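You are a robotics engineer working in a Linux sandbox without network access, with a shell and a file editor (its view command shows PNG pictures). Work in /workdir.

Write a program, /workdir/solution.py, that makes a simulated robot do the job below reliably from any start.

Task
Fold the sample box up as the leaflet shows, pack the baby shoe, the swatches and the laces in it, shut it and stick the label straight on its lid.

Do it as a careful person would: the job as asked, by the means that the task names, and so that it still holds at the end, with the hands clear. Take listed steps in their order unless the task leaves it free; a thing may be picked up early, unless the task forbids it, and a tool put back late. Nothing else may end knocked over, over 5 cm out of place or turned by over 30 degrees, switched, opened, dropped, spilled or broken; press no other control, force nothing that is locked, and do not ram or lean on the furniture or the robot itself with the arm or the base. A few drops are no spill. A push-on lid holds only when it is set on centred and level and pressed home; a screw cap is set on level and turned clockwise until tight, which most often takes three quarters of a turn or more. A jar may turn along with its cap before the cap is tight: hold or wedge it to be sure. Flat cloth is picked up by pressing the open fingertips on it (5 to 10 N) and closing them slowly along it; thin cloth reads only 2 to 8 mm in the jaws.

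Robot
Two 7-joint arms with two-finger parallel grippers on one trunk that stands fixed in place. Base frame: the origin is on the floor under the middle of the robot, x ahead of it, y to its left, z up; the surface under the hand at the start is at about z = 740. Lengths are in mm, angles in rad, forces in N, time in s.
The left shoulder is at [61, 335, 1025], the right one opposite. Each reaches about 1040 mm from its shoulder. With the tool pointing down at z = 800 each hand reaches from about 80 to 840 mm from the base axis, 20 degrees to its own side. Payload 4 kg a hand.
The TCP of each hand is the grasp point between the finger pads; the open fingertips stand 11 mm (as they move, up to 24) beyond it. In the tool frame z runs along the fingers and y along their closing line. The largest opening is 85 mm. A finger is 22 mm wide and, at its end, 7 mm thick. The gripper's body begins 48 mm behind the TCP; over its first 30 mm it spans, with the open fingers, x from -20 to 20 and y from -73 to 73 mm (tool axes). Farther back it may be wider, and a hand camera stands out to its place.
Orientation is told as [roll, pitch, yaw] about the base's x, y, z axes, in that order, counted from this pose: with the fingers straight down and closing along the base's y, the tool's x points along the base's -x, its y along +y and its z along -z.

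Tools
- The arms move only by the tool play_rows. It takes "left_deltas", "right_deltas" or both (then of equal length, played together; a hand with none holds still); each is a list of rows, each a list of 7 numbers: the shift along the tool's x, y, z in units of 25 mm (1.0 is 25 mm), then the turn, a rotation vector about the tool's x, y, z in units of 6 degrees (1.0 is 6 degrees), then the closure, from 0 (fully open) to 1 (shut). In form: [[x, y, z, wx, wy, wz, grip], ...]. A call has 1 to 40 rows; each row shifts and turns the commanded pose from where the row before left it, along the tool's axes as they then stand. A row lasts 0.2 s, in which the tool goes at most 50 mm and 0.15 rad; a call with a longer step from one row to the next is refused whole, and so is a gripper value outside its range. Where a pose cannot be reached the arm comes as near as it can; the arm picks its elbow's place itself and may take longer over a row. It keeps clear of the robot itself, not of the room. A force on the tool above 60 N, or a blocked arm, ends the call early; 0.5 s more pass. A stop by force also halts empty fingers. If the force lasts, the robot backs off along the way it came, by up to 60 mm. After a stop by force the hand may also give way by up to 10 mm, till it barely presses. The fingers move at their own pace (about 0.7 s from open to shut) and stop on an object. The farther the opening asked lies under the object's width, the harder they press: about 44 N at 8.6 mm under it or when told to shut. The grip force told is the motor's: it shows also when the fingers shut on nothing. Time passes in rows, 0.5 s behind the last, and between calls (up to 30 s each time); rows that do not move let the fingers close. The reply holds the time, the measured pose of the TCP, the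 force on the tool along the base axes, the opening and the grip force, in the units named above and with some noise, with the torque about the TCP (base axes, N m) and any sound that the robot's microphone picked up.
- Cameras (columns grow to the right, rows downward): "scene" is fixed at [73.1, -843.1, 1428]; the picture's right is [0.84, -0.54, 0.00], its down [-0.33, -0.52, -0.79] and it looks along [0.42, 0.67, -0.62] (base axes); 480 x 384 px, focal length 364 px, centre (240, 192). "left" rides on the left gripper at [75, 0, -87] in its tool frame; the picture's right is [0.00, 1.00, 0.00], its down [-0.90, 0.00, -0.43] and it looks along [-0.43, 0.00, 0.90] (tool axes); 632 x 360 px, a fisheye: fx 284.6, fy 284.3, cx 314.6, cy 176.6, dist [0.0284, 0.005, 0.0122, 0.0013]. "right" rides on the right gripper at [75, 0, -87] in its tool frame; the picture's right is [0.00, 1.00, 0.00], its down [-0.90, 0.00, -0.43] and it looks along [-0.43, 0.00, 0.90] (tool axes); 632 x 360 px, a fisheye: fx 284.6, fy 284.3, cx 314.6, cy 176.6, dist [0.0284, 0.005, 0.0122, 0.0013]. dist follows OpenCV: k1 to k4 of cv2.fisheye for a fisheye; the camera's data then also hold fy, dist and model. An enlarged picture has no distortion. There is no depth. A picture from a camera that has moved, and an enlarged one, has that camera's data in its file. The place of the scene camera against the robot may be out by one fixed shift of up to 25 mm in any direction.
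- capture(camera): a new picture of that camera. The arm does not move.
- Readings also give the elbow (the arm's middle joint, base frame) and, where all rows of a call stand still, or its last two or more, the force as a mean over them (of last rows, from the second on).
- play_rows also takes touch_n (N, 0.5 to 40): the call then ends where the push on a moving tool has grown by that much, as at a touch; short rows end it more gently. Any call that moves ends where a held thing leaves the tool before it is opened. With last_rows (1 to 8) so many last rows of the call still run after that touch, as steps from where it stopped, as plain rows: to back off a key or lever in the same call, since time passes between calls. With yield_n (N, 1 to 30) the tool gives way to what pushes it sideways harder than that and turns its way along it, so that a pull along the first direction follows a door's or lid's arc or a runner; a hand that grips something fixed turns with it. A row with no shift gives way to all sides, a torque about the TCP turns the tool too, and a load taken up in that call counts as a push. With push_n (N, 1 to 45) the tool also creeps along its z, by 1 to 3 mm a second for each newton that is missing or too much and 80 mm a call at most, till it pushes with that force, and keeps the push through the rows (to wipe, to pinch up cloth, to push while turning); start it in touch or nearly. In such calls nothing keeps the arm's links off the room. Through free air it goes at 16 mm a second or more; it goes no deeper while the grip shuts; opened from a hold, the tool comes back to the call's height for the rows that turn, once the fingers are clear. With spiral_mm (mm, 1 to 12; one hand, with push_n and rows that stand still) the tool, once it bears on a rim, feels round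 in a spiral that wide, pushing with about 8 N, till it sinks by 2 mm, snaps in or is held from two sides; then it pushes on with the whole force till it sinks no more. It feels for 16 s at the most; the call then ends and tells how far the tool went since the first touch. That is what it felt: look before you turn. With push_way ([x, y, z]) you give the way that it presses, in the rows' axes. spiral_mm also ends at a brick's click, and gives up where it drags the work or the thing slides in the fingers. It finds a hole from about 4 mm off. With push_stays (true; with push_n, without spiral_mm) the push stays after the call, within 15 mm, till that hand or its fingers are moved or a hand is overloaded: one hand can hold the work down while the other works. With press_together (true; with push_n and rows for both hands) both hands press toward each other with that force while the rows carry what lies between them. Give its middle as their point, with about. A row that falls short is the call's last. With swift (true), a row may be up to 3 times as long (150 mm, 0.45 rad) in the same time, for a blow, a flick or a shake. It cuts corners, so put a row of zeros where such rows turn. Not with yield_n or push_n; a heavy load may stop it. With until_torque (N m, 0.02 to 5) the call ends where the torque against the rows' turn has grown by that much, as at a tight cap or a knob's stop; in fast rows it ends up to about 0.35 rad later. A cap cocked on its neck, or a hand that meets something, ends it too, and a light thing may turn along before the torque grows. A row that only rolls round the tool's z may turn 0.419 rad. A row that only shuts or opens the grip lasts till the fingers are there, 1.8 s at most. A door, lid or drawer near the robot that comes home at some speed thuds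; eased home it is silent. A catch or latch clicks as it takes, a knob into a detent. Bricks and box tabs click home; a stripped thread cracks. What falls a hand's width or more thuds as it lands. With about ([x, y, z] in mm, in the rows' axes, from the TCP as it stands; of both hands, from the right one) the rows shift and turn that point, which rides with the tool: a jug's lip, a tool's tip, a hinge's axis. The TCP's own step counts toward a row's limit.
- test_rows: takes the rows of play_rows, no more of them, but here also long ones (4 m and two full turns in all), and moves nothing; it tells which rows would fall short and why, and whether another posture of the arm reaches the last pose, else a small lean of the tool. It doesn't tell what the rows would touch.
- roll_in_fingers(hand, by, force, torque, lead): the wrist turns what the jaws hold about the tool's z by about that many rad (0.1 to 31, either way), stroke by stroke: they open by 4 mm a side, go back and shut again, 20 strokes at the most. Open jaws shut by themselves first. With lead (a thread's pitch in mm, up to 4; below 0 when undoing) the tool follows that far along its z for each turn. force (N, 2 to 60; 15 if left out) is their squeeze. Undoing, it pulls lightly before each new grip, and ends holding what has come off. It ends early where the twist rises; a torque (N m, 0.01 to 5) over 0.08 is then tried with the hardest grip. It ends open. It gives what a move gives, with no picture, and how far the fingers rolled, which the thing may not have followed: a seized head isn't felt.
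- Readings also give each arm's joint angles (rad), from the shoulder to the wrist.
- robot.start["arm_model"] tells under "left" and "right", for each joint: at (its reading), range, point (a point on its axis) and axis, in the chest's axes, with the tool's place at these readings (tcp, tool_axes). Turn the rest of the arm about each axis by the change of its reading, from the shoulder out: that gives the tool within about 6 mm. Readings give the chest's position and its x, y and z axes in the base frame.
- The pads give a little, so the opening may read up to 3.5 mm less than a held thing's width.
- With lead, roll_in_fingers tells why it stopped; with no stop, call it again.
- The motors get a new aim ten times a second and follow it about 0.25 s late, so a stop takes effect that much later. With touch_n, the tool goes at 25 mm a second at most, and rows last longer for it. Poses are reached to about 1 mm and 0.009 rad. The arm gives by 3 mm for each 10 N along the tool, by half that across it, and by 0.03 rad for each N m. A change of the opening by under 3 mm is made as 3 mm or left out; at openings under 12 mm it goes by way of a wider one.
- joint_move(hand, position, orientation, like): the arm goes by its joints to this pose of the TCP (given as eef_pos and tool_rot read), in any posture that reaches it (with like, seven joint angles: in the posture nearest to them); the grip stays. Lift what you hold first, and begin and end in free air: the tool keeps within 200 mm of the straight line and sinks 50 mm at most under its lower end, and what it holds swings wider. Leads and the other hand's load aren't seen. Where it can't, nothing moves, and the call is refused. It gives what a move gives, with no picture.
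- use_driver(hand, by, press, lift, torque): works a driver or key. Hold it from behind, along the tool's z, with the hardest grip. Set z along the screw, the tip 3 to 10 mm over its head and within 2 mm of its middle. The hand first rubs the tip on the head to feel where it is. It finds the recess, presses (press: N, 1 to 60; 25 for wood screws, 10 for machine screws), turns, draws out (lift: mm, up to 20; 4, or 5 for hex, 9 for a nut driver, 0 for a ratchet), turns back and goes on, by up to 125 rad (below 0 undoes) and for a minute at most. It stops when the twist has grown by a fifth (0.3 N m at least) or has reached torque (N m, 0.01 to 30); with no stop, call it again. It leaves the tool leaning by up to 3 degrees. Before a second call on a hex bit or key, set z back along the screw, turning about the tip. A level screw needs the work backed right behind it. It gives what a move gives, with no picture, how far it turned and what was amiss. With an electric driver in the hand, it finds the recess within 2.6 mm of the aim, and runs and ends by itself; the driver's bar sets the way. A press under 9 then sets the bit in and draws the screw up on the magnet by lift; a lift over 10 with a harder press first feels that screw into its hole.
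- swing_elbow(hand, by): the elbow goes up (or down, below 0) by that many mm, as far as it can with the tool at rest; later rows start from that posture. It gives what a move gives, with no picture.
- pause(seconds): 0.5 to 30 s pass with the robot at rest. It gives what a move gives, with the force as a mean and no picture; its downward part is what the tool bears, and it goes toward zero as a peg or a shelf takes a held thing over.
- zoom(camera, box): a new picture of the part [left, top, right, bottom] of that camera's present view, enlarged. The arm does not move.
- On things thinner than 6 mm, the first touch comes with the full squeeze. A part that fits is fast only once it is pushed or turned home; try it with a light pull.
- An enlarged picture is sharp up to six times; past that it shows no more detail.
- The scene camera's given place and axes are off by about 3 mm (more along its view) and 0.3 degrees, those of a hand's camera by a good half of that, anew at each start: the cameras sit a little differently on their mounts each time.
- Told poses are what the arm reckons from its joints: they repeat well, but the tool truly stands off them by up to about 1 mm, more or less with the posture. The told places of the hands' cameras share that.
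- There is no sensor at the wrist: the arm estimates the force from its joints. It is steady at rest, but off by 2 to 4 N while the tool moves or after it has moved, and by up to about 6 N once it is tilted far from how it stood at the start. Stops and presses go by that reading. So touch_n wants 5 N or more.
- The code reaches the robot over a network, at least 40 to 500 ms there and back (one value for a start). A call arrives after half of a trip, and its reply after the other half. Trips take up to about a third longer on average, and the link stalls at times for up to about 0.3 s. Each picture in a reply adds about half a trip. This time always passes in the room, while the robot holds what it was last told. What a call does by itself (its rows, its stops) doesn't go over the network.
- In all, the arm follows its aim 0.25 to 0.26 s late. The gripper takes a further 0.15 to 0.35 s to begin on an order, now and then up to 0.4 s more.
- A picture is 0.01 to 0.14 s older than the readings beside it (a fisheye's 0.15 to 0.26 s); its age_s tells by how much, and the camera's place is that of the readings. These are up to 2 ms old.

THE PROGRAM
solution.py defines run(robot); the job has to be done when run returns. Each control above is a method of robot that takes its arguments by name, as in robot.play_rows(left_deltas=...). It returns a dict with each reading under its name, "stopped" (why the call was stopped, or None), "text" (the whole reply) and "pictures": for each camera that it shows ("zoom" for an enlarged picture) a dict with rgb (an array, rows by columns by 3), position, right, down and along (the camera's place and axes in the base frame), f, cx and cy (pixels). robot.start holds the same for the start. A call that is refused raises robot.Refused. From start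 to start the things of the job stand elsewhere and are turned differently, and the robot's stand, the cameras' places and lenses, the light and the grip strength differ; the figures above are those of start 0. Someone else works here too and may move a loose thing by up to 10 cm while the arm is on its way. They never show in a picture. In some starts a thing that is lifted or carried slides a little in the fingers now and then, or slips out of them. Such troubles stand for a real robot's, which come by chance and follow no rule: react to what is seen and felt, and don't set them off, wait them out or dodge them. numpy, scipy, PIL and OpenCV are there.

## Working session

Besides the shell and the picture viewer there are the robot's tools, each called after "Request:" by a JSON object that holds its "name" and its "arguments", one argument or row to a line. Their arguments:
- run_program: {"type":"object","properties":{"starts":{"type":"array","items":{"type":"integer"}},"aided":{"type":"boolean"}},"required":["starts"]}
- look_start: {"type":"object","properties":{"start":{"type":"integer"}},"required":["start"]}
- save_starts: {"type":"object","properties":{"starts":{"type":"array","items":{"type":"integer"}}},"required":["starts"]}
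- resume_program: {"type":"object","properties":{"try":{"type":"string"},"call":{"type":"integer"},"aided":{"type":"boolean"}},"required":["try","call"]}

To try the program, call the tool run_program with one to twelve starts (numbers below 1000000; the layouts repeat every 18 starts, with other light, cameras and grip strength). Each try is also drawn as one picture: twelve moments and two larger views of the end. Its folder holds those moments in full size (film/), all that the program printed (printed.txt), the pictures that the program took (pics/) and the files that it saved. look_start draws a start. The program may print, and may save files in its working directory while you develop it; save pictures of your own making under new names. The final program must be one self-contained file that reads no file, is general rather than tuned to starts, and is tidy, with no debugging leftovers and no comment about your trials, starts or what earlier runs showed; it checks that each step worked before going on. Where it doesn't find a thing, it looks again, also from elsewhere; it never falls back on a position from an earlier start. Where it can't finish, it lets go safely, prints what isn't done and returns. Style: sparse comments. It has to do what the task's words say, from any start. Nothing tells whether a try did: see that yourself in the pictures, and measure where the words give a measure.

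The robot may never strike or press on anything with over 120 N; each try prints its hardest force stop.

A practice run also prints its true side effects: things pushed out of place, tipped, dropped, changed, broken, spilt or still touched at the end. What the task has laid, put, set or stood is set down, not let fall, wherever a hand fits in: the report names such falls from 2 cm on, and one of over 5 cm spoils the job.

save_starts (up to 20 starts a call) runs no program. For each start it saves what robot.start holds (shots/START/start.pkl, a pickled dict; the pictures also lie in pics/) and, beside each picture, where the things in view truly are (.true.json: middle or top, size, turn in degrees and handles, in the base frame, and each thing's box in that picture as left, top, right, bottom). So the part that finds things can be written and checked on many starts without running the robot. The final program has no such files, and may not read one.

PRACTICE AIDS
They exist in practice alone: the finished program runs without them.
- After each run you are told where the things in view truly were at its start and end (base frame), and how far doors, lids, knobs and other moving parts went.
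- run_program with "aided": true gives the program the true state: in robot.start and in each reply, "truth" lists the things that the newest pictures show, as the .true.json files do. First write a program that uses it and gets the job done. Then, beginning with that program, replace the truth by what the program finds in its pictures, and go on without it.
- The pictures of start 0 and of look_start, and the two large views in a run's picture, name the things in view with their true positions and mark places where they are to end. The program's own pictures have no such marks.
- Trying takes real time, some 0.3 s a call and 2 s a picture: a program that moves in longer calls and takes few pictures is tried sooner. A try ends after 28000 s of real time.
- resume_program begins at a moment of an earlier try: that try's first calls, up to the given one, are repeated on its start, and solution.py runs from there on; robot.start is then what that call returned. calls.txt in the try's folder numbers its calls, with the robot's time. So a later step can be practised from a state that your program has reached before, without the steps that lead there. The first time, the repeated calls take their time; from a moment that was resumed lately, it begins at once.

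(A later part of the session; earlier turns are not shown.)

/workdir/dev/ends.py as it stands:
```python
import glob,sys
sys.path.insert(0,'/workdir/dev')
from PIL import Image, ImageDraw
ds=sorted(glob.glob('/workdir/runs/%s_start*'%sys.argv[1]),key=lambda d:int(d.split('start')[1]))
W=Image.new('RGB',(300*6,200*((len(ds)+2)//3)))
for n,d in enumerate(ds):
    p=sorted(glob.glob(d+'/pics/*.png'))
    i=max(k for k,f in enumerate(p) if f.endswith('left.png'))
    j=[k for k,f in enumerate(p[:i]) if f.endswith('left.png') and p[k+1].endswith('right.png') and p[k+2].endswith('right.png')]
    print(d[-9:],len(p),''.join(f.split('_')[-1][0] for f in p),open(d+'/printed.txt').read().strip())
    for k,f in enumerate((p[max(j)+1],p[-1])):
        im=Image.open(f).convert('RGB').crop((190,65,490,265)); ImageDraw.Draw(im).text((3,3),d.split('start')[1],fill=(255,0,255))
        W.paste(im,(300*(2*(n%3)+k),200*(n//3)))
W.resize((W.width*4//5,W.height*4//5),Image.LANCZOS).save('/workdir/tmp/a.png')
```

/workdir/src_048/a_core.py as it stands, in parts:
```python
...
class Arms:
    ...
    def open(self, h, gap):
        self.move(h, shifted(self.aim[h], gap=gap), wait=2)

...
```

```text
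truly, at the start (base frame, mm): sample box middle [490.0, -50.0, 741.0], turned -69.0 degrees; baby shoe middle [459.0, -343.0, 762.0], turned 76.0 degrees; sample box inside top [493.0, -48.0, 743.0], turned -69.0 degrees; swatches middle [715.0, -308.0, 748.0], turned 154.0 degrees; laces middle [569.0, 400.0, 749.0], turned 6.0 degrees; label middle [738.0, 259.0, 815.0], turned -95.0 degrees; sample box left back ear middle [537.0, 96.0, 741.0], turned to 0.0 degrees (shut 90.0, open 0.0); sample box left inner wall middle [417.0, 138.0, 741.0], turned to 0.0 degrees (shut 90.0, open 0.0); sample box left wall top middle [430.0, 104.0, 741.0], turned to 0.0 degrees (shut 90.0, open 0.0); sample box left outer wall middle [443.0, 69.0, 741.0], turned to 0.0 degrees (shut 90.0, open 0.0); sample box left lid wing middle [633.0, 121.0, 741.0], turned to 0.0 degrees (shut 90.0, open 0.0); sample box right front ear middle [443.0, -195.0, 741.0], turned to -0.0 degrees (shut 90.0, open 0.0); sample box back wall middle [581.0, -14.0, 741.0], turned to -0.0 degrees (shut 90.0, open 0.0); sample box front wall middle [399.0, -85.0, 741.0], turned to 0.0 degrees (shut 90.0, open 0.0); sample box right outer wall middle [536.0, -168.0, 741.0], turned to 0.0 degrees (shut 90.0, open 0.0); sample box left front ear middle [357.0, 26.0, 741.0], turned to -0.0 degrees (shut 90.0, open 0.0)
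truly, at the end (base frame, mm): label middle [473.0, 2.0, 809.0], turned -89.0 degrees; football boot middle [583.0, -458.0, 775.0], turned 90.0 degrees; sample box left wall top middle [468.0, 116.0, 810.0], turned to 80.2 degrees (shut 90.0, open 0.0); sample box left inner wall middle [469.0, 112.0, 777.0], turned to 99.1 degrees (shut 90.0, open 0.0); sample box right wall top middle [472.0, -64.0, 810.0], turned to 79.6 degrees (shut 90.0, open 0.0); sample box right outer wall middle [472.0, -68.0, 776.0], turned to 89.7 degrees (shut 90.0, open 0.0); sample box right inner wall middle [472.0, -61.0, 777.0], turned to 99.7 degrees (shut 90.0, open 0.0); label feeder middle [775.0, 256.0, 777.0], turned -95.0 degrees; sample box lid middle [470.0, 26.0, 807.0], turned to 91.1 degrees (shut 90.0, open 0.0); sample box back wall middle [533.0, 27.0, 776.0], turned to 91.1 degrees (shut 90.0, open 0.0); sample box front wall middle [406.0, 24.0, 775.0], turned to 89.3 degrees (shut 90.0, open 0.0); leaflet middle [894.0, -372.0, 873.0], turned -91.0 degrees; shoe jack middle [625.0, -699.0, 793.0], turned 180.0 degrees
truly, parts that move: sample box left back ear turns from 90 (shut) to 0 (open) degrees: 0 at the start, -0.7 to 172 on the way, 89.6 at the end; sample box left inner wall turns from 90 (shut) to 0 (open) degrees: 0 at the start, 0 to 137.1 on the way, 99.1 at the end; sample box left wall top turns from 90 (shut) to 0 (open) degrees: 0 at the start, -0.2 to 87.9 on the way, 80.2 at the end; sample box left outer wall turns from 90 (shut) to 0 (open) degrees: 0 at the start, -0.1 to 90.5 on the way, 89.7 at the end; sample box left lid wing turns from 90 (shut) to 0 (open) degrees: 0 at the start, -1.5 to 172 on the way, 103.2 at the end; sample box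 right front ear turns from 90 (shut) to 0 (open) degrees: -0 at the start, -10.8 to 168.8 on the way, 89.6 at the end; sample box back wall turns from 90 (shut) to 0 (open) degrees: -0 at the start, -0.7 to 134.7 on the way, 91.1 at the end; sample box front wall turns from 90 (shut) to 0 (open) degrees: 0 at the start, 0 to 141.5 on the way, 89.3 at the end

start 601: the program ran to its end; ended at 582 s after 288 calls; force stops 0; side effects: none; picture: runs/107_start601/film.png
truly, at the start (base frame, mm): sample box middle [369.0, -42.0, 741.0], turned -75.0 degrees; baby shoe middle [396.0, -361.0, 762.0], turned -121.0 degrees; sample box inside top [373.0, -41.0, 743.0], turned -75.0 degrees; swatches middle [576.0, -399.0, 748.0], turned -3.0 degrees; laces middle [376.0, 272.0, 749.0], turned 129.0 degrees; label middle [565.0, 297.0, 815.0], turned -123.0 degrees; sample box right inner wall middle [420.0, -237.0, 741.0], turned to 0.0 degrees (shut 90.0, open 0.0); sample box right back ear middle [492.0, -133.0, 741.0], turned to 0.0 degrees (shut 90.0, open 0.0); sample box right wall top middle [410.0, -202.0, 741.0], turned to 0.0 degrees (shut 90.0, open 0.0); sample box right outer wall middle [401.0, -166.0, 741.0], turned to 0.0 degrees (shut 90.0, open 0.0); sample box right lid wing middle [585.0, -97.0, 741.0], turned to 0.0 degrees (shut 90.0, open 0.0); sample box right front ear middle [305.0, -182.0, 741.0], turned to -0.0 degrees (shut 90.0, open 0.0); sample box back wall middle [464.0, -18.0, 741.0], turned to -0.0 degrees (shut 90.0, open 0.0); sample box left back ear middle [432.0, 97.0, 741.0], turned to 0.0 degrees (shut 90.0, open 0.0); sample box lid middle [557.0, 7.0, 741.0], turned to -0.0 degrees (shut 90.0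, open 0.0); sample box left lid wing middle [530.0, 111.0, 741.0], turned to 0.0 degrees (shut 90.0, open 0.0)
truly, at the end (base frame, mm): label middle [487.0, -59.0, 809.0], turned -95.0 degrees; label feeder middle [596.0, 277.0, 777.0], turned -123.0 degrees; sample box right wall top middle [475.0, -128.0, 810.0], turned to 79.9 degrees (shut 90.0, open 0.0); football boot middle [433.0, -508.0, 775.0], turned 90.0 degrees; leaflet middle [739.0, -425.0, 873.0], turned -90.0 degrees; sample box right outer wall middle [475.0, -132.0, 776.0], turned to 89.7 degrees (shut 90.0, open 0.0); sample box right lid wing middle [477.0, -115.0, 782.0], turned to 101.4 degrees (shut 90.0, open 0.0); sample box left wall top middle [492.0, 51.0, 810.0], turned to 78.2 degrees (shut 90.0, open 0.0); sample box lid middle [484.0, -39.0, 807.0], turned to 91.3 degrees (shut 90.0, open 0.0); sample box left outer wall middle [493.0, 54.0, 776.0], turned to 89.7 degrees (shut 90.0, open 0.0); sample box left inner wall middle [492.0, 47.0, 777.0], turned to 101.0 degrees (shut 90.0, open 0.0); sample box back wall middle [547.0, -45.0, 776.0], turned to 90.9 degrees (shut 90.0, open 0.0); sample box left lid wing middle [492.0, 37.0, 782.0], turned to 103.1 degrees (shut 90.0, open 0.0); sample box tuck flap middle [423.0, -33.0, 774.0], turned to 88.3 degrees (shut 90.0, open 0.0); sample box front wall middle [420.0, -32.0, 775.0], turned to 89.4 degrees (shut 90.0, open 0.0); shoe jack middle [475.0, -749.0, 793.0], turned -180.0 degrees
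truly, parts that move: sample box right inner wall turns from 90 (shut) to 0 (open) degrees: 0 at the start, 0 to 135.1 on the way, 99.4 at the end; sample box right back ear turns from 90 (shut) to 0 (open) degrees: 0 at the start, 0 to 172 on the way, 89.6 at the end; sample box right wall top turns from 90 (shut) to 0 (open) degrees: 0 at the start, 0 to 89.5 on the way, 79.9 at the end; sample box right outer wall turns from 90 (shut) to 0 (open) degrees: 0 at the start, -2 to 90.5 on the way, 89.7 at the end; sample box right lid wing turns from 90 (shut) to 0 (open) degrees: 0 at the start, -1.5 to 172 on the way, 101.4 at the end; sample box right front ear turns from 90 (shut) to 0 (open) degrees: -0 at the start, -14.6 to 167.2 on the way, 89.6 at the end; sample box back wall turns from 90 (shut) to 0 (open) degrees: -0 at the start, -0.8 to 129.6 on the way, 90.9 at the end; sample box left back ear turns from 90 (shut) to 0 (open) degrees: 0 at the start, 0 to 172 on the way, 89.6 at the end

start 602: the program ran to its end; ended at 684 s after 287 calls; force stops 0; side effects: none; picture: runs/107_start602/film.png
truly, at the start (base frame, mm): sample box middle [387.0, -6.0, 741.0], turned -94.0 degrees; baby shoe middle [378.0, -318.0, 762.0], turned -71.0 degrees; sample box inside top [391.0, -6.0, 743.0], turned -94.0 degrees; swatches middle [501.0, -303.0, 748.0], turned -14.0 degrees; laces middle [342.0, 334.0, 749.0], turned 126.0 degrees; label middle [545.0, 301.0, 815.0], turned -74.0 degrees; label feeder middle [581.0, 311.0, 777.0], turned -74.0 degrees; sample box left back ear middle [492.0, 106.0, 741.0], turned to 0.0 degrees (shut 90.0, open 0.0); sample box left inner wall middle [401.0, 195.0, 741.0], turned to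 0.0 degrees (shut 90.0, open 0.0); sample box left wall top middle [399.0, 158.0, 741.0], turned to 0.0 degrees (shut 90.0, open 0.0); sample box left outer wall middle [396.0, 121.0, 741.0], turned to 0.0 degrees (shut 90.0, open 0.0); sample box left lid wing middle [590.0, 87.0, 741.0], turned to 0.0 degrees (shut 90.0, open 0.0); sample box right back ear middle [475.0, -131.0, 741.0], turned to 0.0 degrees (shut 90.0, open 0.0); sample box right lid wing middle [574.0, -127.0, 741.0], turned to 0.0 degrees (shut 90.0, open 0.0); sample box right inner wall middle [373.0, -207.0, 741.0], turned to 0.0 degrees (shut 90.0, open 0.0); sample box back wall middle [485.0, -13.0, 741.0], turned to -0.0 degrees (shut 90.0, open 0.0)
truly, at the end (base frame, mm): label middle [505.0, -41.0, 809.0], turned -90.0 degrees; label feeder middle [581.0, 311.0, 777.0], turned -74.0 degrees; football boot middle [483.0, -458.0, 775.0], turned 90.0 degrees; leaflet middle [742.0, -367.0, 873.0], turned -91.0 degrees; sample box right wall top middle [503.0, -108.0, 810.0], turned to 81.2 degrees (shut 90.0, open 0.0); sample box right outer wall middle [503.0, -111.0, 776.0], turned to 89.7 degrees (shut 90.0, open 0.0); sample box right inner wall middle [503.0, -104.0, 777.0], turned to 98.1 degrees (shut 90.0, open 0.0); sample box left wall top middle [504.0, 72.0, 810.0], turned to 81.2 degrees (shut 90.0, open 0.0); sample box left outer wall middle [504.0, 76.0, 776.0], turned to 89.7 degrees (shut 90.0, open 0.0); sample box left inner wall middle [504.0, 69.0, 777.0], turned to 98.1 degrees (shut 90.0, open 0.0); sample box left lid wing middle [504.0, 58.0, 782.0], turned to 103.2 degrees (shut 90.0, open 0.0); sample box lid middle [504.0, -18.0, 807.0], turned to 91.1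 degrees (shut 90.0, open 0.0); sample box back wall middle [567.0, -18.0, 776.0], turned to 91.0 degrees (shut 90.0, open 0.0); sample box front wall middle [439.0, -18.0, 775.0], turned to 89.4 degrees (shut 90.0, open 0.0); shoe jack middle [525.0, -699.0, 793.0], turned -180.0 degrees
truly, parts that move: sample box left back ear turns from 90 (shut) to 0 (open) degrees: 0 at the start, 0 to 172 on the way, 89.6 at the end; sample box left inner wall turns from 90 (shut) to 0 (open) degrees: 0 at the start, 0 to 136.2 on the way, 98.1 at the end; sample box left wall top turns from 90 (shut) to 0 (open) degrees: 0 at the start, 0 to 88 on the way, 81.2 at the end; sample box left outer wall turns from 90 (shut) to 0 (open) degrees: 0 at the start, -0.1 to 90.5 on the way, 89.7 at the end; sample box left lid wing turns from 90 (shut) to 0 (open) degrees: 0 at the start, -1.4 to 172 on the way, 103.2 at the end; sample box right back ear turns from 90 (shut) to 0 (open) degrees: 0 at the start, 0 to 172 on the way, 89.6 at the end; sample box right lid wing turns from 90 (shut) to 0 (open) degrees: 0 at the start, -1.4 to 172 on the way, 98.2 at the end; sample box right inner wall turns from 90 (shut) to 0 (open) degrees: 0 at the start, 0 to 134.6 on the way, 98.1 at the end
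```

```bash
cd /workdir && cmp solution.py tmp/final_107.py && cmp solution.py runs/107_start602/solution.py && echo same && python3 dev/ends.py 107
```

```text
same
_start585 34 lrslrlrlrrrrrrrlllrrrrrrlllrrrlrrr 
_start592 37 lrslrlrlrrrrrrrlllrrrrrrrrrlllrrrlrrr 
_start593 35 lrslrlrlrrrrrrrlllrrrrrrrlllrrrlrrr 
_start594 35 lrslrlrlrrrrrrrlllrrrrrrrlllrrrlrrr 
_start595 40 lrslrlrlrrrrrrrlllrrrrrrrrllllllrrrlrrrr 
_start596 36 lrslrlrlrrrrrrrrlllrrrrrrrlllrrrlrrr 
_start597 35 lrslrlrlrrrrrrrlllrrrrrrrlllrrrlrrr 
_start598 35 lrslrlrlrrrrrrrlllrrrrrrrlllrrrlrrr 
_start599 36 lrslrlrlrrrrrrrlllrrrrrrrlllrrrlrrrr 
_start600 35 lrslrlrlrrrrrrrlllrrrrrrrlllrrrlrrr 
_start601 36 lrslrlrlrrrrrrrlllrrrrrrrlllrrrlrrrr 
_start602 35 lrslrlrlrrrrrrrlllrrrrrrrlllrrrlrrr 
```

View /workdir/tmp/a.png

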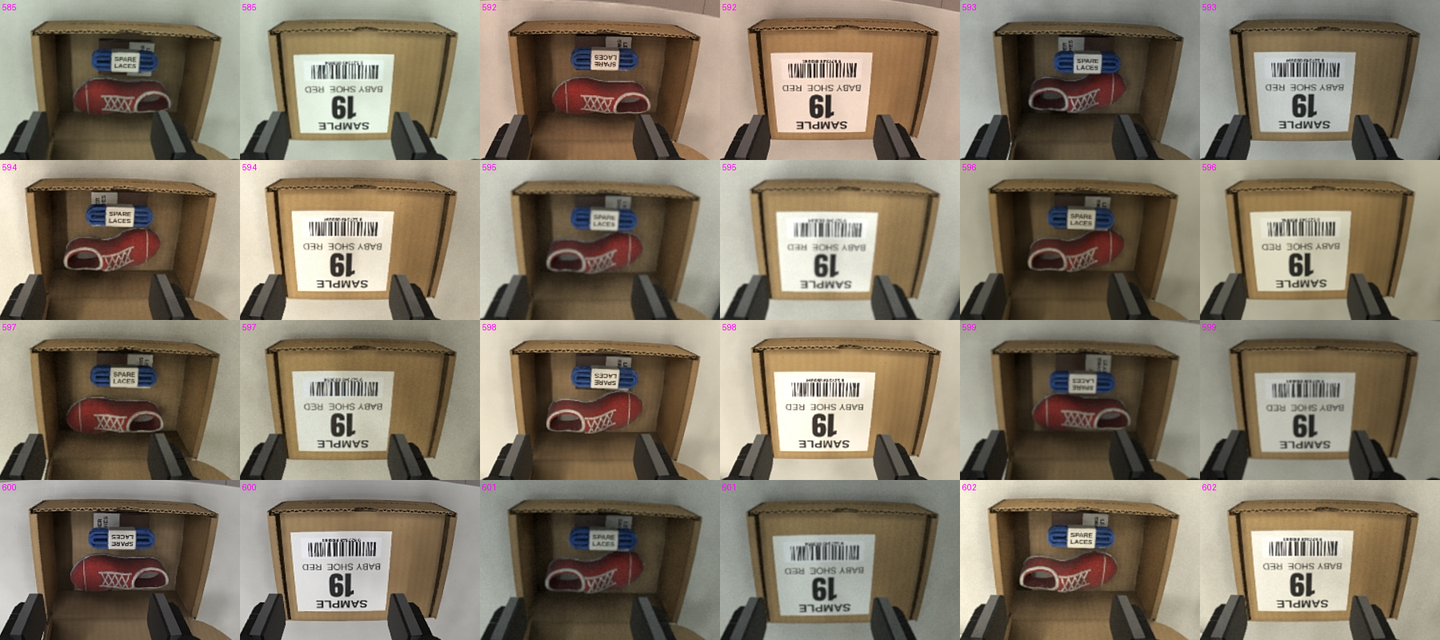

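Request:
{"name": "run_program", "arguments": {
  "starts": [603,604,605,606,607,608,609]
}}

```text
start 603: the program ran to its end; ended at 603 s after 289 calls; force stops 0; side effects: none; picture: runs/108_start603/film.png
truly, at the start (base frame, mm): sample box middle [373.0, 96.0, 741.0], turned -96.0 degrees; baby shoe middle [266.0, -158.0, 762.0], turned 166.0 degrees; sample box inside top [377.0, 95.0, 743.0], turned -96.0 degrees; swatches middle [583.0, -207.0, 748.0], turned -103.0 degrees; laces middle [298.0, 326.0, 749.0], turned 101.0 degrees; label middle [454.0, 423.0, 815.0], turned -95.0 degrees; label feeder middle [491.0, 420.0, 777.0], turned -95.0 degrees; sample box left inner wall middle [394.0, 296.0, 741.0], turned to 0.0 degrees (shut 90.0, open 0.0); sample box left wall top middle [390.0, 260.0, 741.0], turned to 0.0 degrees (shut 90.0, open 0.0); sample box right back ear middle [458.0, -32.0, 741.0], turned to 0.0 degrees (shut 90.0, open 0.0); sample box right inner wall middle [353.0, -105.0, 741.0], turned to 0.0 degrees (shut 90.0, open 0.0); sample box right wall top middle [357.0, -68.0, 741.0], turned to 0.0 degrees (shut 90.0, open 0.0); sample box left outer wall middle [386.0, 222.0, 741.0], turned to 0.0 degrees (shut 90.0, open 0.0); sample box right outer wall middle [361.0, -31.0, 741.0], turned to 0.0 degrees (shut 90.0, open 0.0); sample box left back ear middle [482.0, 204.0, 741.0], turned to 0.0 degrees (shut 90.0, open 0.0); sample box right lid wing middle [557.0, -31.0, 741.0], turned to 0.0 degrees (shut 90.0, open 0.0)
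truly, at the end (base frame, mm): label middle [460.0, 39.0, 809.0], turned -85.0 degrees; label feeder middle [491.0, 420.0, 777.0], turned -95.0 degrees; football boot middle [433.0, -358.0, 775.0], turned 90.0 degrees; sample box left wall top middle [447.0, 151.0, 810.0], turned to 83.1 degrees (shut 90.0, open 0.0); sample box left outer wall middle [446.0, 154.0, 776.0], turned to 89.6 degrees (shut 90.0, open 0.0); leaflet middle [747.0, -279.0, 873.0], turned -92.0 degrees; sample box left inner wall middle [447.0, 147.0, 777.0], turned to 96.2 degrees (shut 90.0, open 0.0); sample box left lid wing middle [448.0, 137.0, 782.0], turned to 103.2 degrees (shut 90.0, open 0.0); shoe jack middle [475.0, -599.0, 793.0], turned 180.0 degrees; sample box lid middle [454.0, 61.0, 807.0], turned to 91.1 degrees (shut 90.0, open 0.0); sample box back wall middle [517.0, 66.0, 776.0], turned to 91.0 degrees (shut 90.0, open 0.0); sample box right wall top middle [461.0, -29.0, 810.0], turned to 83.5 degrees (shut 90.0, open 0.0); sample box tuck flap middle [393.0, 56.0, 774.0], turned to 88.5 degrees (shut 90.0, open 0.0); sample box right outer wall middle [461.0, -32.0, 776.0], turned to 89.6 degrees (shut 90.0, open 0.0); sample box front wall middle [390.0, 56.0, 775.0], turned to 89.3 degrees (shut 90.0, open 0.0)
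truly, parts that move: sample box left inner wall turns from 90 (shut) to 0 (open) degrees: 0 at the start, 0 to 135.8 on the way, 96.2 at the end; sample box left wall top turns from 90 (shut) to 0 (open) degrees: 0 at the start, 0 to 87.4 on the way, 83.1 at the end; sample box right back ear turns from 90 (shut) to 0 (open) degrees: 0 at the start, -1.6 to 172 on the way, 89.6 at the end; sample box right inner wall turns from 90 (shut) to 0 (open) degrees: 0 at the start, 0 to 131.6 on the way, 95.9 at the end; sample box right wall top turns from 90 (shut) to 0 (open) degrees: 0 at the start, 0 to 87.9 on the way, 83.5 at the end; sample box left outer wall turns from 90 (shut) to 0 (open) degrees: 0 at the start, -0.1 to 90.5 on the way, 89.6 at the end; sample box right outer wall turns from 90 (shut) to 0 (open) degrees: 0 at the start, -1.9 to 90.4 on the way, 89.6 at the end; sample box left back ear turns from 90 (shut) to 0 (open) degrees: 0 at the start, 0 to 172 on the way, 89.6 at the end

start 604: the program ran to its end; ended at 682 s after 292 calls; force stops 0; side effects: none; picture: runs/108_start604/film.png
truly, at the start (base frame, mm): sample box middle [495.0, 68.0, 741.0], turned -116.0 degrees; baby shoe middle [697.0, -179.0, 762.0], turned 101.0 degrees; sample box inside top [498.0, 67.0, 743.0], turned -116.0 degrees; swatches middle [521.0, -162.0, 748.0], turned 102.0 degrees; laces middle [463.0, 332.0, 749.0], turned -10.0 degrees; label middle [657.0, 386.0, 815.0], turned -115.0 degrees; sample box right back ear middle [530.0, -80.0, 741.0], turned to 0.0 degrees (shut 90.0, open 0.0); sample box right lid wing middle [624.0, -113.0, 741.0], turned to 0.0 degrees (shut 90.0, open 0.0); sample box right inner wall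 middle [407.0, -113.0, 741.0], turned to 0.0 degrees (shut 90.0, open 0.0); sample box right wall top middle [423.0, -80.0, 741.0], turned to 0.0 degrees (shut 90.0, open 0.0); sample box right outer wall middle [439.0, -46.0, 741.0], turned to 0.0 degrees (shut 90.0, open 0.0); sample box back wall middle [583.0, 26.0, 741.0], turned to -0.0 degrees (shut 90.0, open 0.0); sample box lid middle [670.0, -16.0, 741.0], turned to -0.0 degrees (shut 90.0, open 0.0); label feeder middle [690.0, 370.0, 777.0], turned -115.0 degrees; sample box left inner wall middle [582.0, 250.0, 741.0], turned to 0.0 degrees (shut 90.0, open 0.0); sample box right front ear middle [356.0, 4.0, 741.0], turned to -0.0 degrees (shut 90.0, open 0.0)
truly, at the end (base frame, mm): label middle [534.0, 83.0, 809.0], turned -101.0 degrees; sample box left wall top middle [551.0, 193.0, 810.0], turned to 80.9 degrees (shut 90.0, open 0.0); football boot middle [583.0, -408.0, 775.0], turned 90.0 degrees; sample box left outer wall middle [552.0, 197.0, 776.0], turned to 89.7 degrees (shut 90.0, open 0.0); sample box left inner wall middle [551.0, 190.0, 777.0], turned to 98.4 degrees (shut 90.0, open 0.0); sample box left lid wing middle [549.0, 180.0, 782.0], turned to 103.2 degrees (shut 90.0, open 0.0); label feeder middle [690.0, 370.0, 777.0], turned -115.0 degrees; sample box lid middle [535.0, 105.0, 807.0], turned to 91.1 degrees (shut 90.0, open 0.0); sample box front wall middle [471.0, 117.0, 775.0], turned to 89.3 degrees (shut 90.0, open 0.0); sample box back wall middle [596.0, 93.0, 776.0], turned to 91.0 degrees (shut 90.0, open 0.0); sample box right wall top middle [517.0, 16.0, 810.0], turned to 80.7 degrees (shut 90.0, open 0.0); shoe jack middle [625.0, -649.0, 793.0], turned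 -180.0 degrees; sample box right inner wall middle [518.0, 20.0, 777.0], turned to 98.6 degrees (shut 90.0, open 0.0); sample box right outer wall middle [516.0, 13.0, 776.0], turned to 89.7 degrees (shut 90.0, open 0.0); leaflet middle [881.0, -314.0, 873.0], turned -90.0 degrees
truly, parts that move: sample box right back ear turns from 90 (shut) to 0 (open) degrees: 0 at the start, 0 to 172 on the way, 89.6 at the end; sample box right lid wing turns from 90 (shut) to 0 (open) degrees: 0 at the start, -1.5 to 172 on the way, 102 at the end; sample box right inner wall turns from 90 (shut) to 0 (open) degrees: 0 at the start, 0 to 133.2 on the way, 98.6 at the end; sample box right wall top turns from 90 (shut) to 0 (open) degrees: 0 at the start, 0 to 88.2 on the way, 80.7 at the end; sample box right outer wall turns from 90 (shut) to 0 (open) degrees: 0 at the start, -2 to 90.5 on the way, 89.7 at the end; sample box back wall turns from 90 (shut) to 0 (open) degrees: -0 at the start, -0.8 to 131.3 on the way, 91 at the end; sample box lid turns from 90 (shut) to 0 (open) degrees: -0 at the start, -48.4 to 91.1 on the way, 91.1 at the end; sample box left inner wall turns from 90 (shut) to 0 (open) degrees: 0 at the start, 0 to 132.4 on the way, 98.4 at the end

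start 605: the program ran to its end; ended at 686 s after 304 calls; force stops 0; side effects: none; picture: runs/108_start605/film.png
truly, at the start (base frame, mm): sample box middle [408.0, -93.0, 741.0], turned -79.0 degrees; baby shoe middle [317.0, -336.0, 762.0], turned -110.0 degrees; sample box inside top [412.0, -92.0, 743.0], turned -79.0 degrees; swatches middle [517.0, -373.0, 748.0], turned -156.0 degrees; laces middle [287.0, 176.0, 749.0], turned -23.0 degrees; label middle [417.0, 296.0, 815.0], turned -69.0 degrees; sample box left lid wing middle [580.0, 49.0, 741.0], turned to 0.0 degrees (shut 90.0, open 0.0); sample box left back ear middle [481.0, 42.0, 741.0], turned to 0.0 degrees (shut 90.0, open 0.0); label feeder middle [452.0, 309.0, 777.0], turned -69.0 degrees; sample box left inner wall middle [370.0, 105.0, 741.0], turned to 0.0 degrees (shut 90.0, open 0.0); sample box left wall top middle [377.0, 69.0, 741.0], turned to 0.0 degrees (shut 90.0, open 0.0); sample box left outer wall middle [384.0, 32.0, 741.0], turned to 0.0 degrees (shut 90.0, open 0.0); sample box lid middle [599.0, -56.0, 741.0], turned to -0.0 degrees (shut 90.0, open 0.0); sample box back wall middle [504.0, -75.0, 741.0], turned to -0.0 degrees (shut 90.0, open 0.0); sample box right inner wall middle [446.0, -291.0, 741.0], turned to 0.0 degrees (shut 90.0, open 0.0); sample box right wall top middle [439.0, -255.0, 741.0], turned to 0.0 degrees (shut 90.0, open 0.0)
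truly, at the end (base frame, mm): label middle [474.0, -58.0, 809.0], turned -88.0 degrees; label feeder middle [451.0, 314.0, 777.0], turned -70.0 degrees; leaflet middle [720.0, -412.0, 873.0], turned -91.0 degrees; sample box right wall top middle [472.0, -127.0, 810.0], turned to 85.1 degrees (shut 90.0, open 0.0); football boot middle [433.0, -508.0, 775.0], turned 90.0 degrees; sample box right outer wall middle [472.0, -130.0, 776.0], turned to 89.6 degrees (shut 90.0, open 0.0); sample box right inner wall middle [472.0, -123.0, 777.0], turned to 94.2 degrees (shut 90.0, open 0.0); sample box right lid wing middle [472.0, -114.0, 782.0], turned to 101.9 degrees (shut 90.0, open 0.0); sample box left wall top middle [471.0, 53.0, 810.0], turned to 87.5 degrees (shut 90.0, open 0.0); sample box lid middle [472.0, -37.0, 807.0], turned to 91.1 degrees (shut 90.0, open 0.0); sample box left outer wall middle [471.0, 57.0, 776.0], turned to 89.6 degrees (shut 90.0, open 0.0); sample box left inner wall middle [471.0, 49.0, 776.0], turned to 91.9 degrees (shut 90.0, open 0.0); sample box left lid wing middle [471.0, 39.0, 782.0], turned to 103.2 degrees (shut 90.0, open 0.0); sample box back wall middle [535.0, -36.0, 776.0], turned to 91.0 degrees (shut 90.0, open 0.0); sample box tuck flap middle [410.0, -37.0, 774.0], turned to 88.5 degrees (shut 90.0, open 0.0); sample box front wall middle [407.0, -37.0, 775.0], turned to 89.3 degrees (shut 90.0, open 0.0)
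truly, parts that move: sample box left lid wing turns from 90 (shut) to 0 (open) degrees: 0 at the start, -1.5 to 172 on the way, 103.2 at the end; sample box left back ear turns from 90 (shut) to 0 (open) degrees: 0 at the start, 0 to 172 on the way, 89.6 at the end; sample box left inner wall turns from 90 (shut) to 0 (open) degrees: 0 at the start, 0 to 136.2 on the way, 91.9 at the end; sample box left wall top turns from 90 (shut) to 0 (open) degrees: 0 at the start, 0 to 90 on the way, 87.5 at the end; sample box left outer wall turns from 90 (shut) to 0 (open) degrees: 0 at the start, -0.1 to 90.5 on the way, 89.6 at the end; sample box lid turns from 90 (shut) to 0 (open) degrees: -0 at the start, -46.6 to 91.1 on the way, 91.1 at the end; sample box back wall turns from 90 (shut) to 0 (open) degrees: -0 at the start, -1 to 129.5 on the way, 91 at the end; sample box right inner wall turns from 90 (shut) to 0 (open) degrees: 0 at the start, 0 to 133.1 on the way, 94.2 at the end

start 606: the program ran to its end; ended at 579 s after 304 calls; force stops 0; side effects: none; picture: runs/108_start606/film.png
truly, at the start (base frame, mm): sample box middle [532.0, 60.0, 741.0], turned -81.0 degrees; baby shoe middle [626.0, -255.0, 762.0], turned -10.0 degrees; sample box inside top [536.0, 61.0, 743.0], turned -81.0 degrees; swatches middle [333.0, -173.0, 748.0], turned 163.0 degrees; laces middle [340.0, 398.0, 749.0], turned -23.0 degrees; label middle [623.0, 323.0, 815.0], turned -94.0 degrees; sample box right inner wall middle [565.0, -139.0, 741.0], turned to 0.0 degrees (shut 90.0, open 0.0); sample box right wall top middle [559.0, -103.0, 741.0], turned to 0.0 degrees (shut 90.0, open 0.0); sample box right outer wall middle [553.0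, -66.0, 741.0], turned to 0.0 degrees (shut 90.0, open 0.0); sample box right front ear middle [456.0, -73.0, 741.0], turned to -0.0 degrees (shut 90.0, open 0.0); sample box right back ear middle [647.0, -42.0, 741.0], turned to 0.0 degrees (shut 90.0, open 0.0); sample box front wall middle [436.0, 44.0, 741.0], turned to 0.0 degrees (shut 90.0, open 0.0); sample box left inner wall middle [500.0, 259.0, 741.0], turned to 0.0 degrees (shut 90.0, open 0.0); sample box left wall top middle [506.0, 223.0, 741.0], turned to 0.0 degrees (shut 90.0, open 0.0); sample box left outer wall middle [512.0, 186.0, 741.0], turned to 0.0 degrees (shut 90.0, open 0.0); sample box back wall middle [629.0, 76.0, 741.0], turned to -0.0 degrees (shut 90.0, open 0.0)
truly, at the end (base frame, mm): label middle [429.0, 30.0, 809.0], turned -92.0 degrees; football boot middle [483.0, -408.0, 775.0], turned 90.0 degrees; label feeder middle [660.0, 321.0, 777.0], turned -94.0 degrees; sample box left wall top middle [429.0, 142.0, 810.0], turned to 82.2 degrees (shut 90.0, open 0.0); sample box left outer wall middle [429.0, 146.0, 776.0], turned to 89.6 degrees (shut 90.0, open 0.0); sample box left inner wall middle [428.0, 139.0, 777.0], turned to 97.2 degrees (shut 90.0, open 0.0); leaflet middle [789.0, -325.0, 873.0], turned -90.0 degrees; sample box lid middle [427.0, 52.0, 807.0], turned to 91.1 degrees (shut 90.0, open 0.0); sample box right wall top middle [424.0, -38.0, 810.0], turned to 83.6 degrees (shut 90.0, open 0.0); sample box back wall middle [490.0, 51.0, 776.0], turned to 91.0 degrees (shut 90.0, open 0.0); shoe jack middle [525.0, -649.0, 793.0], turned -180.0 degrees; sample box right outer wall middle [424.0, -41.0, 776.0], turned to 89.6 degrees (shut 90.0, open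 0.0); sample box right inner wall middle [424.0, -34.0, 777.0], turned to 95.8 degrees (shut 90.0, open 0.0); sample box right lid wing middle [425.0, -25.0, 782.0], turned to 101.5 degrees (shut 90.0, open 0.0); sample box front wall middle [362.0, 54.0, 775.0], turned to 89.4 degrees (shut 90.0, open 0.0)
truly, parts that move: sample box right inner wall turns from 90 (shut) to 0 (open) degrees: 0 at the start, 0 to 133.3 on the way, 95.8 at the end; sample box right wall top turns from 90 (shut) to 0 (open) degrees: 0 at the start, -0.3 to 89.2 on the way, 83.6 at the end; sample box right outer wall turns from 90 (shut) to 0 (open) degrees: 0 at the start, -1.9 to 90.5 on the way, 89.6 at the end; sample box right front ear turns from 90 (shut) to 0 (open) degrees: -0 at the start, -10.2 to 168.8 on the way, 89.6 at the end; sample box right back ear turns from 90 (shut) to 0 (open) degrees: 0 at the start, 0 to 172 on the way, 89.6 at the end; sample box front wall turns from 90 (shut) to 0 (open) degrees: 0 at the start, 0 to 141.2 on the way, 89.4 at the end; sample box left inner wall turns from 90 (shut) to 0 (open) degrees: 0 at the start, 0 to 135.7 on the way, 97.2 at the end; sample box left wall top turns from 90 (shut) to 0 (open) degrees: 0 at the start, 0 to 89.7 on the way, 82.2 at the end

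start 607: the program ran to its end; ended at 607 s after 297 calls; force stops 0; side effects: none; picture: runs/108_start607/film.png
truly, at the start (base frame, mm): sample box middle [376.0, -65.0, 741.0], turned -94.0 degrees; baby shoe middle [333.0, -393.0, 762.0], turned 62.0 degrees; sample box inside top [380.0, -65.0, 743.0], turned -94.0 degrees; swatches middle [458.0, -433.0, 748.0], turned 109.0 degrees; laces middle [290.0, 190.0, 749.0], turned 91.0 degrees; label middle [482.0, 255.0, 815.0], turned -123.0 degrees; sample box left outer wall middle [385.0, 62.0, 741.0], turned to 0.0 degrees (shut 90.0, open 0.0); sample box left wall top middle [388.0, 99.0, 741.0], turned to 0.0 degrees (shut 90.0, open 0.0); sample box left front ear middle [288.0, 61.0, 741.0], turned to -0.0 degrees (shut 90.0, open 0.0); sample box left inner wall middle [391.0, 136.0, 741.0], turned to 0.0 degrees (shut 90.0, open 0.0); sample box left back ear middle [481.0, 46.0, 741.0], turned to 0.0 degrees (shut 90.0, open 0.0); sample box front wall middle [278.0, -58.0, 741.0], turned to 0.0 degrees (shut 90.0, open 0.0); sample box right inner wall middle [361.0, -266.0, 741.0], turned to 0.0 degrees (shut 90.0, open 0.0); football boot middle [433.0, -558.0, 775.0], turned 90.0 degrees; sample box back wall middle [474.0, -72.0, 741.0], turned to -0.0 degrees (shut 90.0, open 0.0); sample box right wall top middle [363.0, -229.0, 741.0], turned to 0.0 degrees (shut 90.0, open 0.0)
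truly, at the end (base frame, mm): sample box inside top [468.0, -91.0, 743.0], turned -92.0 degrees; label middle [469.0, -108.0, 809.0], turned -92.0 degrees; label feeder middle [513.0, 234.0, 777.0], turned -123.0 degrees; sample box right wall top middle [460.0, -181.0, 810.0], turned to 81.3 degrees (shut 90.0, open 0.0); sample box right outer wall middle [460.0, -185.0, 776.0], turned to 89.7 degrees (shut 90.0, open 0.0); sample box right lid wing middle [461.0, -168.0, 782.0], turned to 101.5 degrees (shut 90.0, open 0.0); leaflet middle [739.0, -459.0, 873.0], turned -90.0 degrees; sample box lid middle [464.0, -91.0, 807.0], turned to 91.1 degrees (shut 90.0, open 0.0); football boot middle [433.0, -558.0, 775.0], turned 90.0 degrees; sample box back wall middle [527.0, -94.0, 776.0], turned to 91.1 degrees (shut 90.0, open 0.0); sample box tuck flap middle [403.0, -89.0, 774.0], turned to 88.6 degrees (shut 90.0, open 0.0); sample box front wall middle [400.0, -89.0, 775.0], turned to 89.3 degrees (shut 90.0, open 0.0); sample box left wall top middle [468.0, -1.0, 810.0], turned to 79.2 degrees (shut 90.0, open 0.0); sample box left lid wing middle [468.0, -15.0, 782.0], turned to 103.2 degrees (shut 90.0, open 0.0); sample box left inner wall middle [468.0, -5.0, 777.0], turned to 100.1 degrees (shut 90.0, open 0.0); sample box left outer wall middle [468.0, 2.0, 776.0], turned to 89.7 degrees (shut 90.0, open 0.0)
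truly, parts that move: sample box left outer wall turns from 90 (shut) to 0 (open) degrees: 0 at the start, 0 to 90.5 on the way, 89.7 at the end; sample box left wall top turns from 90 (shut) to 0 (open) degrees: 0 at the start, 0 to 87.6 on the way, 79.2 at the end; sample box left front ear turns from 90 (shut) to 0 (open) degrees: -0 at the start, -0 to 172 on the way, 89.6 at the end; sample box left inner wall turns from 90 (shut) to 0 (open) degrees: 0 at the start, 0 to 135.9 on the way, 100.1 at the end; sample box left back ear turns from 90 (shut) to 0 (open) degrees: 0 at the start, 0 to 172 on the way, 89.6 at the end; sample box front wall turns from 90 (shut) to 0 (open) degrees: 0 at the start, 0 to 142.4 on the way, 89.3 at the end; sample box right inner wall turns from 90 (shut) to 0 (open) degrees: 0 at the start, 0 to 132.4 on the way, 98 at the end; sample box back wall turns from 90 (shut) to 0 (open) degrees: -0 at the start, -0.8 to 132.3 on the way, 91.1 at the end

start 608: the program ran to its end; ended at 588 s after 291 calls; force stops 0; side effects: none; picture: runs/108_start608/film.png
truly, at the start (base frame, mm): sample box middle [499.0, 31.0, 741.0], turned -87.0 degrees; baby shoe middle [430.0, -272.0, 762.0], turned 92.0 degrees; sample box inside top [503.0, 31.0, 743.0], turned -87.0 degrees; swatches middle [657.0, -300.0, 748.0], turned 6.0 degrees; laces middle [415.0, 345.0, 749.0], turned -164.0 degrees; label middle [535.0, 404.0, 815.0], turned -80.0 degrees; sample box left inner wall middle [487.0, 232.0, 741.0], turned to 0.0 degrees (shut 90.0, open 0.0); sample box left wall top middle [489.0, 195.0, 741.0], turned to 0.0 degrees (shut 90.0, open 0.0); sample box left outer wall middle [491.0, 158.0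, 741.0], turned to 0.0 degrees (shut 90.0, open 0.0); sample box right wall top middle [509.0, -134.0, 741.0], turned to 0.0 degrees (shut 90.0, open 0.0); sample box right outer wall middle [506.0, -97.0, 741.0], turned to 0.0 degrees (shut 90.0, open 0.0); sample box right inner wall middle [511.0, -171.0, 741.0], turned to 0.0 degrees (shut 90.0, open 0.0); sample box left back ear middle [588.0, 155.0, 741.0], turned to 0.0 degrees (shut 90.0, open 0.0); sample box right back ear middle [602.0, -82.0, 741.0], turned to 0.0 degrees (shut 90.0, open 0.0); sample box left front ear middle [395.0, 143.0, 741.0], turned to -0.0 degrees (shut 90.0, open 0.0); sample box right front ear middle [409.0, -94.0, 741.0], turned to -0.0 degrees (shut 90.0, open 0.0)
truly, at the end (base frame, mm): label middle [505.0, 14.0, 809.0], turned -90.0 degrees; label feeder middle [571.0, 410.0, 777.0], turned -80.0 degrees; football boot middle [533.0, -408.0, 775.0], turned 90.0 degrees; sample box left wall top middle [497.0, 129.0, 810.0], turned to 81.2 degrees (shut 90.0, open 0.0); sample box left outer wall middle [497.0, 132.0, 776.0], turned to 89.7 degrees (shut 90.0, open 0.0); sample box left inner wall middle [497.0, 125.0, 777.0], turned to 98.2 degrees (shut 90.0, open 0.0); sample box left lid wing middle [499.0, 115.0, 782.0], turned to 103.1 degrees (shut 90.0, open 0.0); sample box right wall top middle [500.0, -52.0, 810.0], turned to 80.0 degrees (shut 90.0, open 0.0); sample box right outer wall middle [500.0, -55.0, 776.0], turned to 89.7 degrees (shut 90.0, open 0.0); sample box lid middle [500.0, 39.0, 807.0], turned to 91.5 degrees (shut 90.0, open 0.0); sample box right inner wall middle [500.0, -48.0, 777.0], turned to 99.3 degrees (shut 90.0, open 0.0);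 leaflet middle [839.0, -325.0, 873.0], turned -90.0 degrees; shoe jack middle [575.0, -649.0, 793.0], turned -180.0 degrees; sample box back wall middle [562.0, 40.0, 776.0], turned to 90.6 degrees (shut 90.0, open 0.0); sample box front wall middle [434.0, 38.0, 775.0], turned to 89.4 degrees (shut 90.0, open 0.0)
truly, parts that move: sample box left inner wall turns from 90 (shut) to 0 (open) degrees: 0 at the start, 0 to 134.6 on the way, 98.2 at the end; sample box left wall top turns from 90 (shut) to 0 (open) degrees: 0 at the start, 0 to 88.4 on the way, 81.2 at the end; sample box left outer wall turns from 90 (shut) to 0 (open) degrees: 0 at the start, 0 to 90.5 on the way, 89.7 at the end; sample box right wall top turns from 90 (shut) to 0 (open) degrees: 0 at the start, -0.2 to 86.2 on the way, 80 at the end; sample box right outer wall turns from 90 (shut) to 0 (open) degrees: 0 at the start, -1.8 to 90.5 on the way, 89.7 at the end; sample box right inner wall turns from 90 (shut) to 0 (open) degrees: 0 at the start, 0 to 133.1 on the way, 99.3 at the end; sample box left back ear turns from 90 (shut) to 0 (open) degrees: 0 at the start, -0.4 to 171.9 on the way, 89.6 at the end; sample box right back ear turns from 90 (shut) to 0 (open) degrees: 0 at the start, -0.2 to 172 on the way, 89.6 at the end

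start 609: the program ran to its end; ended at 575 s after 288 calls; force stops 0; side effects: none; picture: runs/108_start609/film.png
truly, at the start (base frame, mm): sample box middle [467.0, 13.0, 741.0], turned -80.0 degrees; baby shoe middle [415.0, -290.0, 762.0], turned -107.0 degrees; sample box inside top [471.0, 14.0, 743.0], turned -80.0 degrees; swatches middle [553.0, -280.0, 748.0], turned 145.0 degrees; laces middle [466.0, 316.0, 749.0], turned 51.0 degrees; label middle [586.0, 327.0, 815.0], turned -86.0 degrees; sample box left back ear middle [542.0, 147.0, 741.0], turned to 0.0 degrees (shut 90.0, open 0.0); sample box left wall top middle [438.0, 175.0, 741.0], turned to 0.0 degrees (shut 90.0, open 0.0); sample box left inner wall middle [432.0, 211.0, 741.0], turned to 0.0 degrees (shut 90.0, open 0.0); sample box left outer wall middle [445.0, 138.0, 741.0], turned to 0.0 degrees (shut 90.0, open 0.0); label feeder middle [623.0, 330.0, 777.0], turned -86.0 degrees; sample box left lid wing middle [641.0, 153.0, 741.0], turned to 0.0 degrees (shut 90.0, open 0.0); sample box right inner wall middle [502.0, -186.0, 741.0], turned to 0.0 degrees (shut 90.0, open 0.0); sample box right wall top middle [496.0, -150.0, 741.0], turned to 0.0 degrees (shut 90.0, open 0.0); sample box left front ear middle [351.0, 113.0, 741.0], turned to -0.0 degrees (shut 90.0, open 0.0); sample box back wall middle [564.0, 30.0, 741.0], turned to -0.0 degrees (shut 90.0, open 0.0)
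truly, at the end (base frame, mm): label middle [510.0, -13.0, 809.0], turned -89.0 degrees; label feeder middle [623.0, 330.0, 777.0], turned -86.0 degrees; football boot middle [483.0, -458.0, 775.0], turned 90.0 degrees; sample box left wall top middle [504.0, 100.0, 810.0], turned to 81.4 degrees (shut 90.0, open 0.0); leaflet middle [776.0, -360.0, 873.0], turned -91.0 degrees; sample box right wall top middle [505.0, -80.0, 810.0], turned to 75.7 degrees (shut 90.0, open 0.0); sample box left outer wall middle [504.0, 103.0, 776.0], turned to 89.7 degrees (shut 90.0, open 0.0); sample box left inner wall middle [504.0, 96.0, 777.0], turned to 97.9 degrees (shut 90.0, open 0.0); sample box left lid wing middle [504.0, 86.0, 782.0], turned to 103.2 degrees (shut 90.0, open 0.0); sample box right outer wall middle [505.0, -83.0, 776.0], turned to 89.8 degrees (shut 90.0, open 0.0); sample box right inner wall middle [505.0, -76.0, 778.0], turned to 103.5 degrees (shut 90.0, open 0.0); sample box lid middle [505.0, 10.0, 807.0], turned to 91.2 degrees (shut 90.0, open 0.0); sample box back wall middle [568.0, 10.0, 776.0], turned to 91.0 degrees (shut 90.0, open 0.0); sample box front wall middle [440.0, 9.0, 775.0], turned to 89.4 degrees (shut 90.0, open 0.0); shoe jack middle [525.0, -699.0, 793.0], turned -180.0 degrees
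truly, parts that move: sample box left back ear turns from 90 (shut) to 0 (open) degrees: 0 at the start, -1.9 to 172 on the way, 89.6 at the end; sample box left wall top turns from 90 (shut) to 0 (open) degrees: 0 at the start, 0 to 89.2 on the way, 81.4 at the end; sample box left inner wall turns from 90 (shut) to 0 (open) degrees: 0 at the start, 0 to 135.7 on the way, 97.9 at the end; sample box left outer wall turns from 90 (shut) to 0 (open) degrees: 0 at the start, -0.1 to 90.4 on the way, 89.7 at the end; sample box left lid wing turns from 90 (shut) to 0 (open) degrees: 0 at the start, -1.4 to 172 on the way, 103.2 at the end; sample box right inner wall turns from 90 (shut) to 0 (open) degrees: 0 at the start, 0 to 133.1 on the way, 103.5 at the end; sample box right wall top turns from 90 (shut) to 0 (open) degrees: 0 at the start, -0.1 to 83.3 on the way, 75.7 at the end; sample box left front ear turns from 90 (shut) to 0 (open) degrees: -0 at the start, -0 to 170.5 on the way, 89.6 at the end
```

```bash
cd /workdir && python3 dev/ends.py 108; cp tmp/a.png tmp/ends108.png; python3 - <<'E'
from PIL import Image, ImageDraw
import glob
sel=[('592',18,27),('595',21,30)]
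W=Image.new('RGB',(316*5,180*4))
for r,(s,a,b) in enumerate(sel):
    p=sorted(glob.glob('/workdir/runs/107_start%s/pics/*.png'%s))[a:b+1]
    for k,f in enumerate(p):
        im=Image.open(f).convert('RGB').resize((316,180)); ImageDraw.Draw(im).text((3,3),s+' '+f.split('/')[-1],fill=(255,0,255))
        W.paste(im,(316*(k%5),180*(2*r+k//5)))
W.save('/workdir/tmp/b.png')
E
```

```text
_start603 35 lrslrlrlrrrrrrrlllrrrrrrrlllrrrlrrr 
_start604 35 lrslrlrlrrrrrrrlllrrrrrrrlllrrrlrrr 
_start605 38 lrslrlrlrrrrrrrlllrrrrrrrllllllrrrlrrr 
_start606 38 lrslrlrlrrrrrrrlllrrrrrrrrrrlllrrrlrrr 
_start607 37 lrslrlrlrrrrrrrlllrrrrrrrrrlllrrrlrrr 
_start608 35 lrslrlrlrrrrrrrlllrrrrrrrlllrrrlrrr 
_start609 36 lrslrlrlrrrrrrrlllrrrrrrrrlllrrrlrrr 
```

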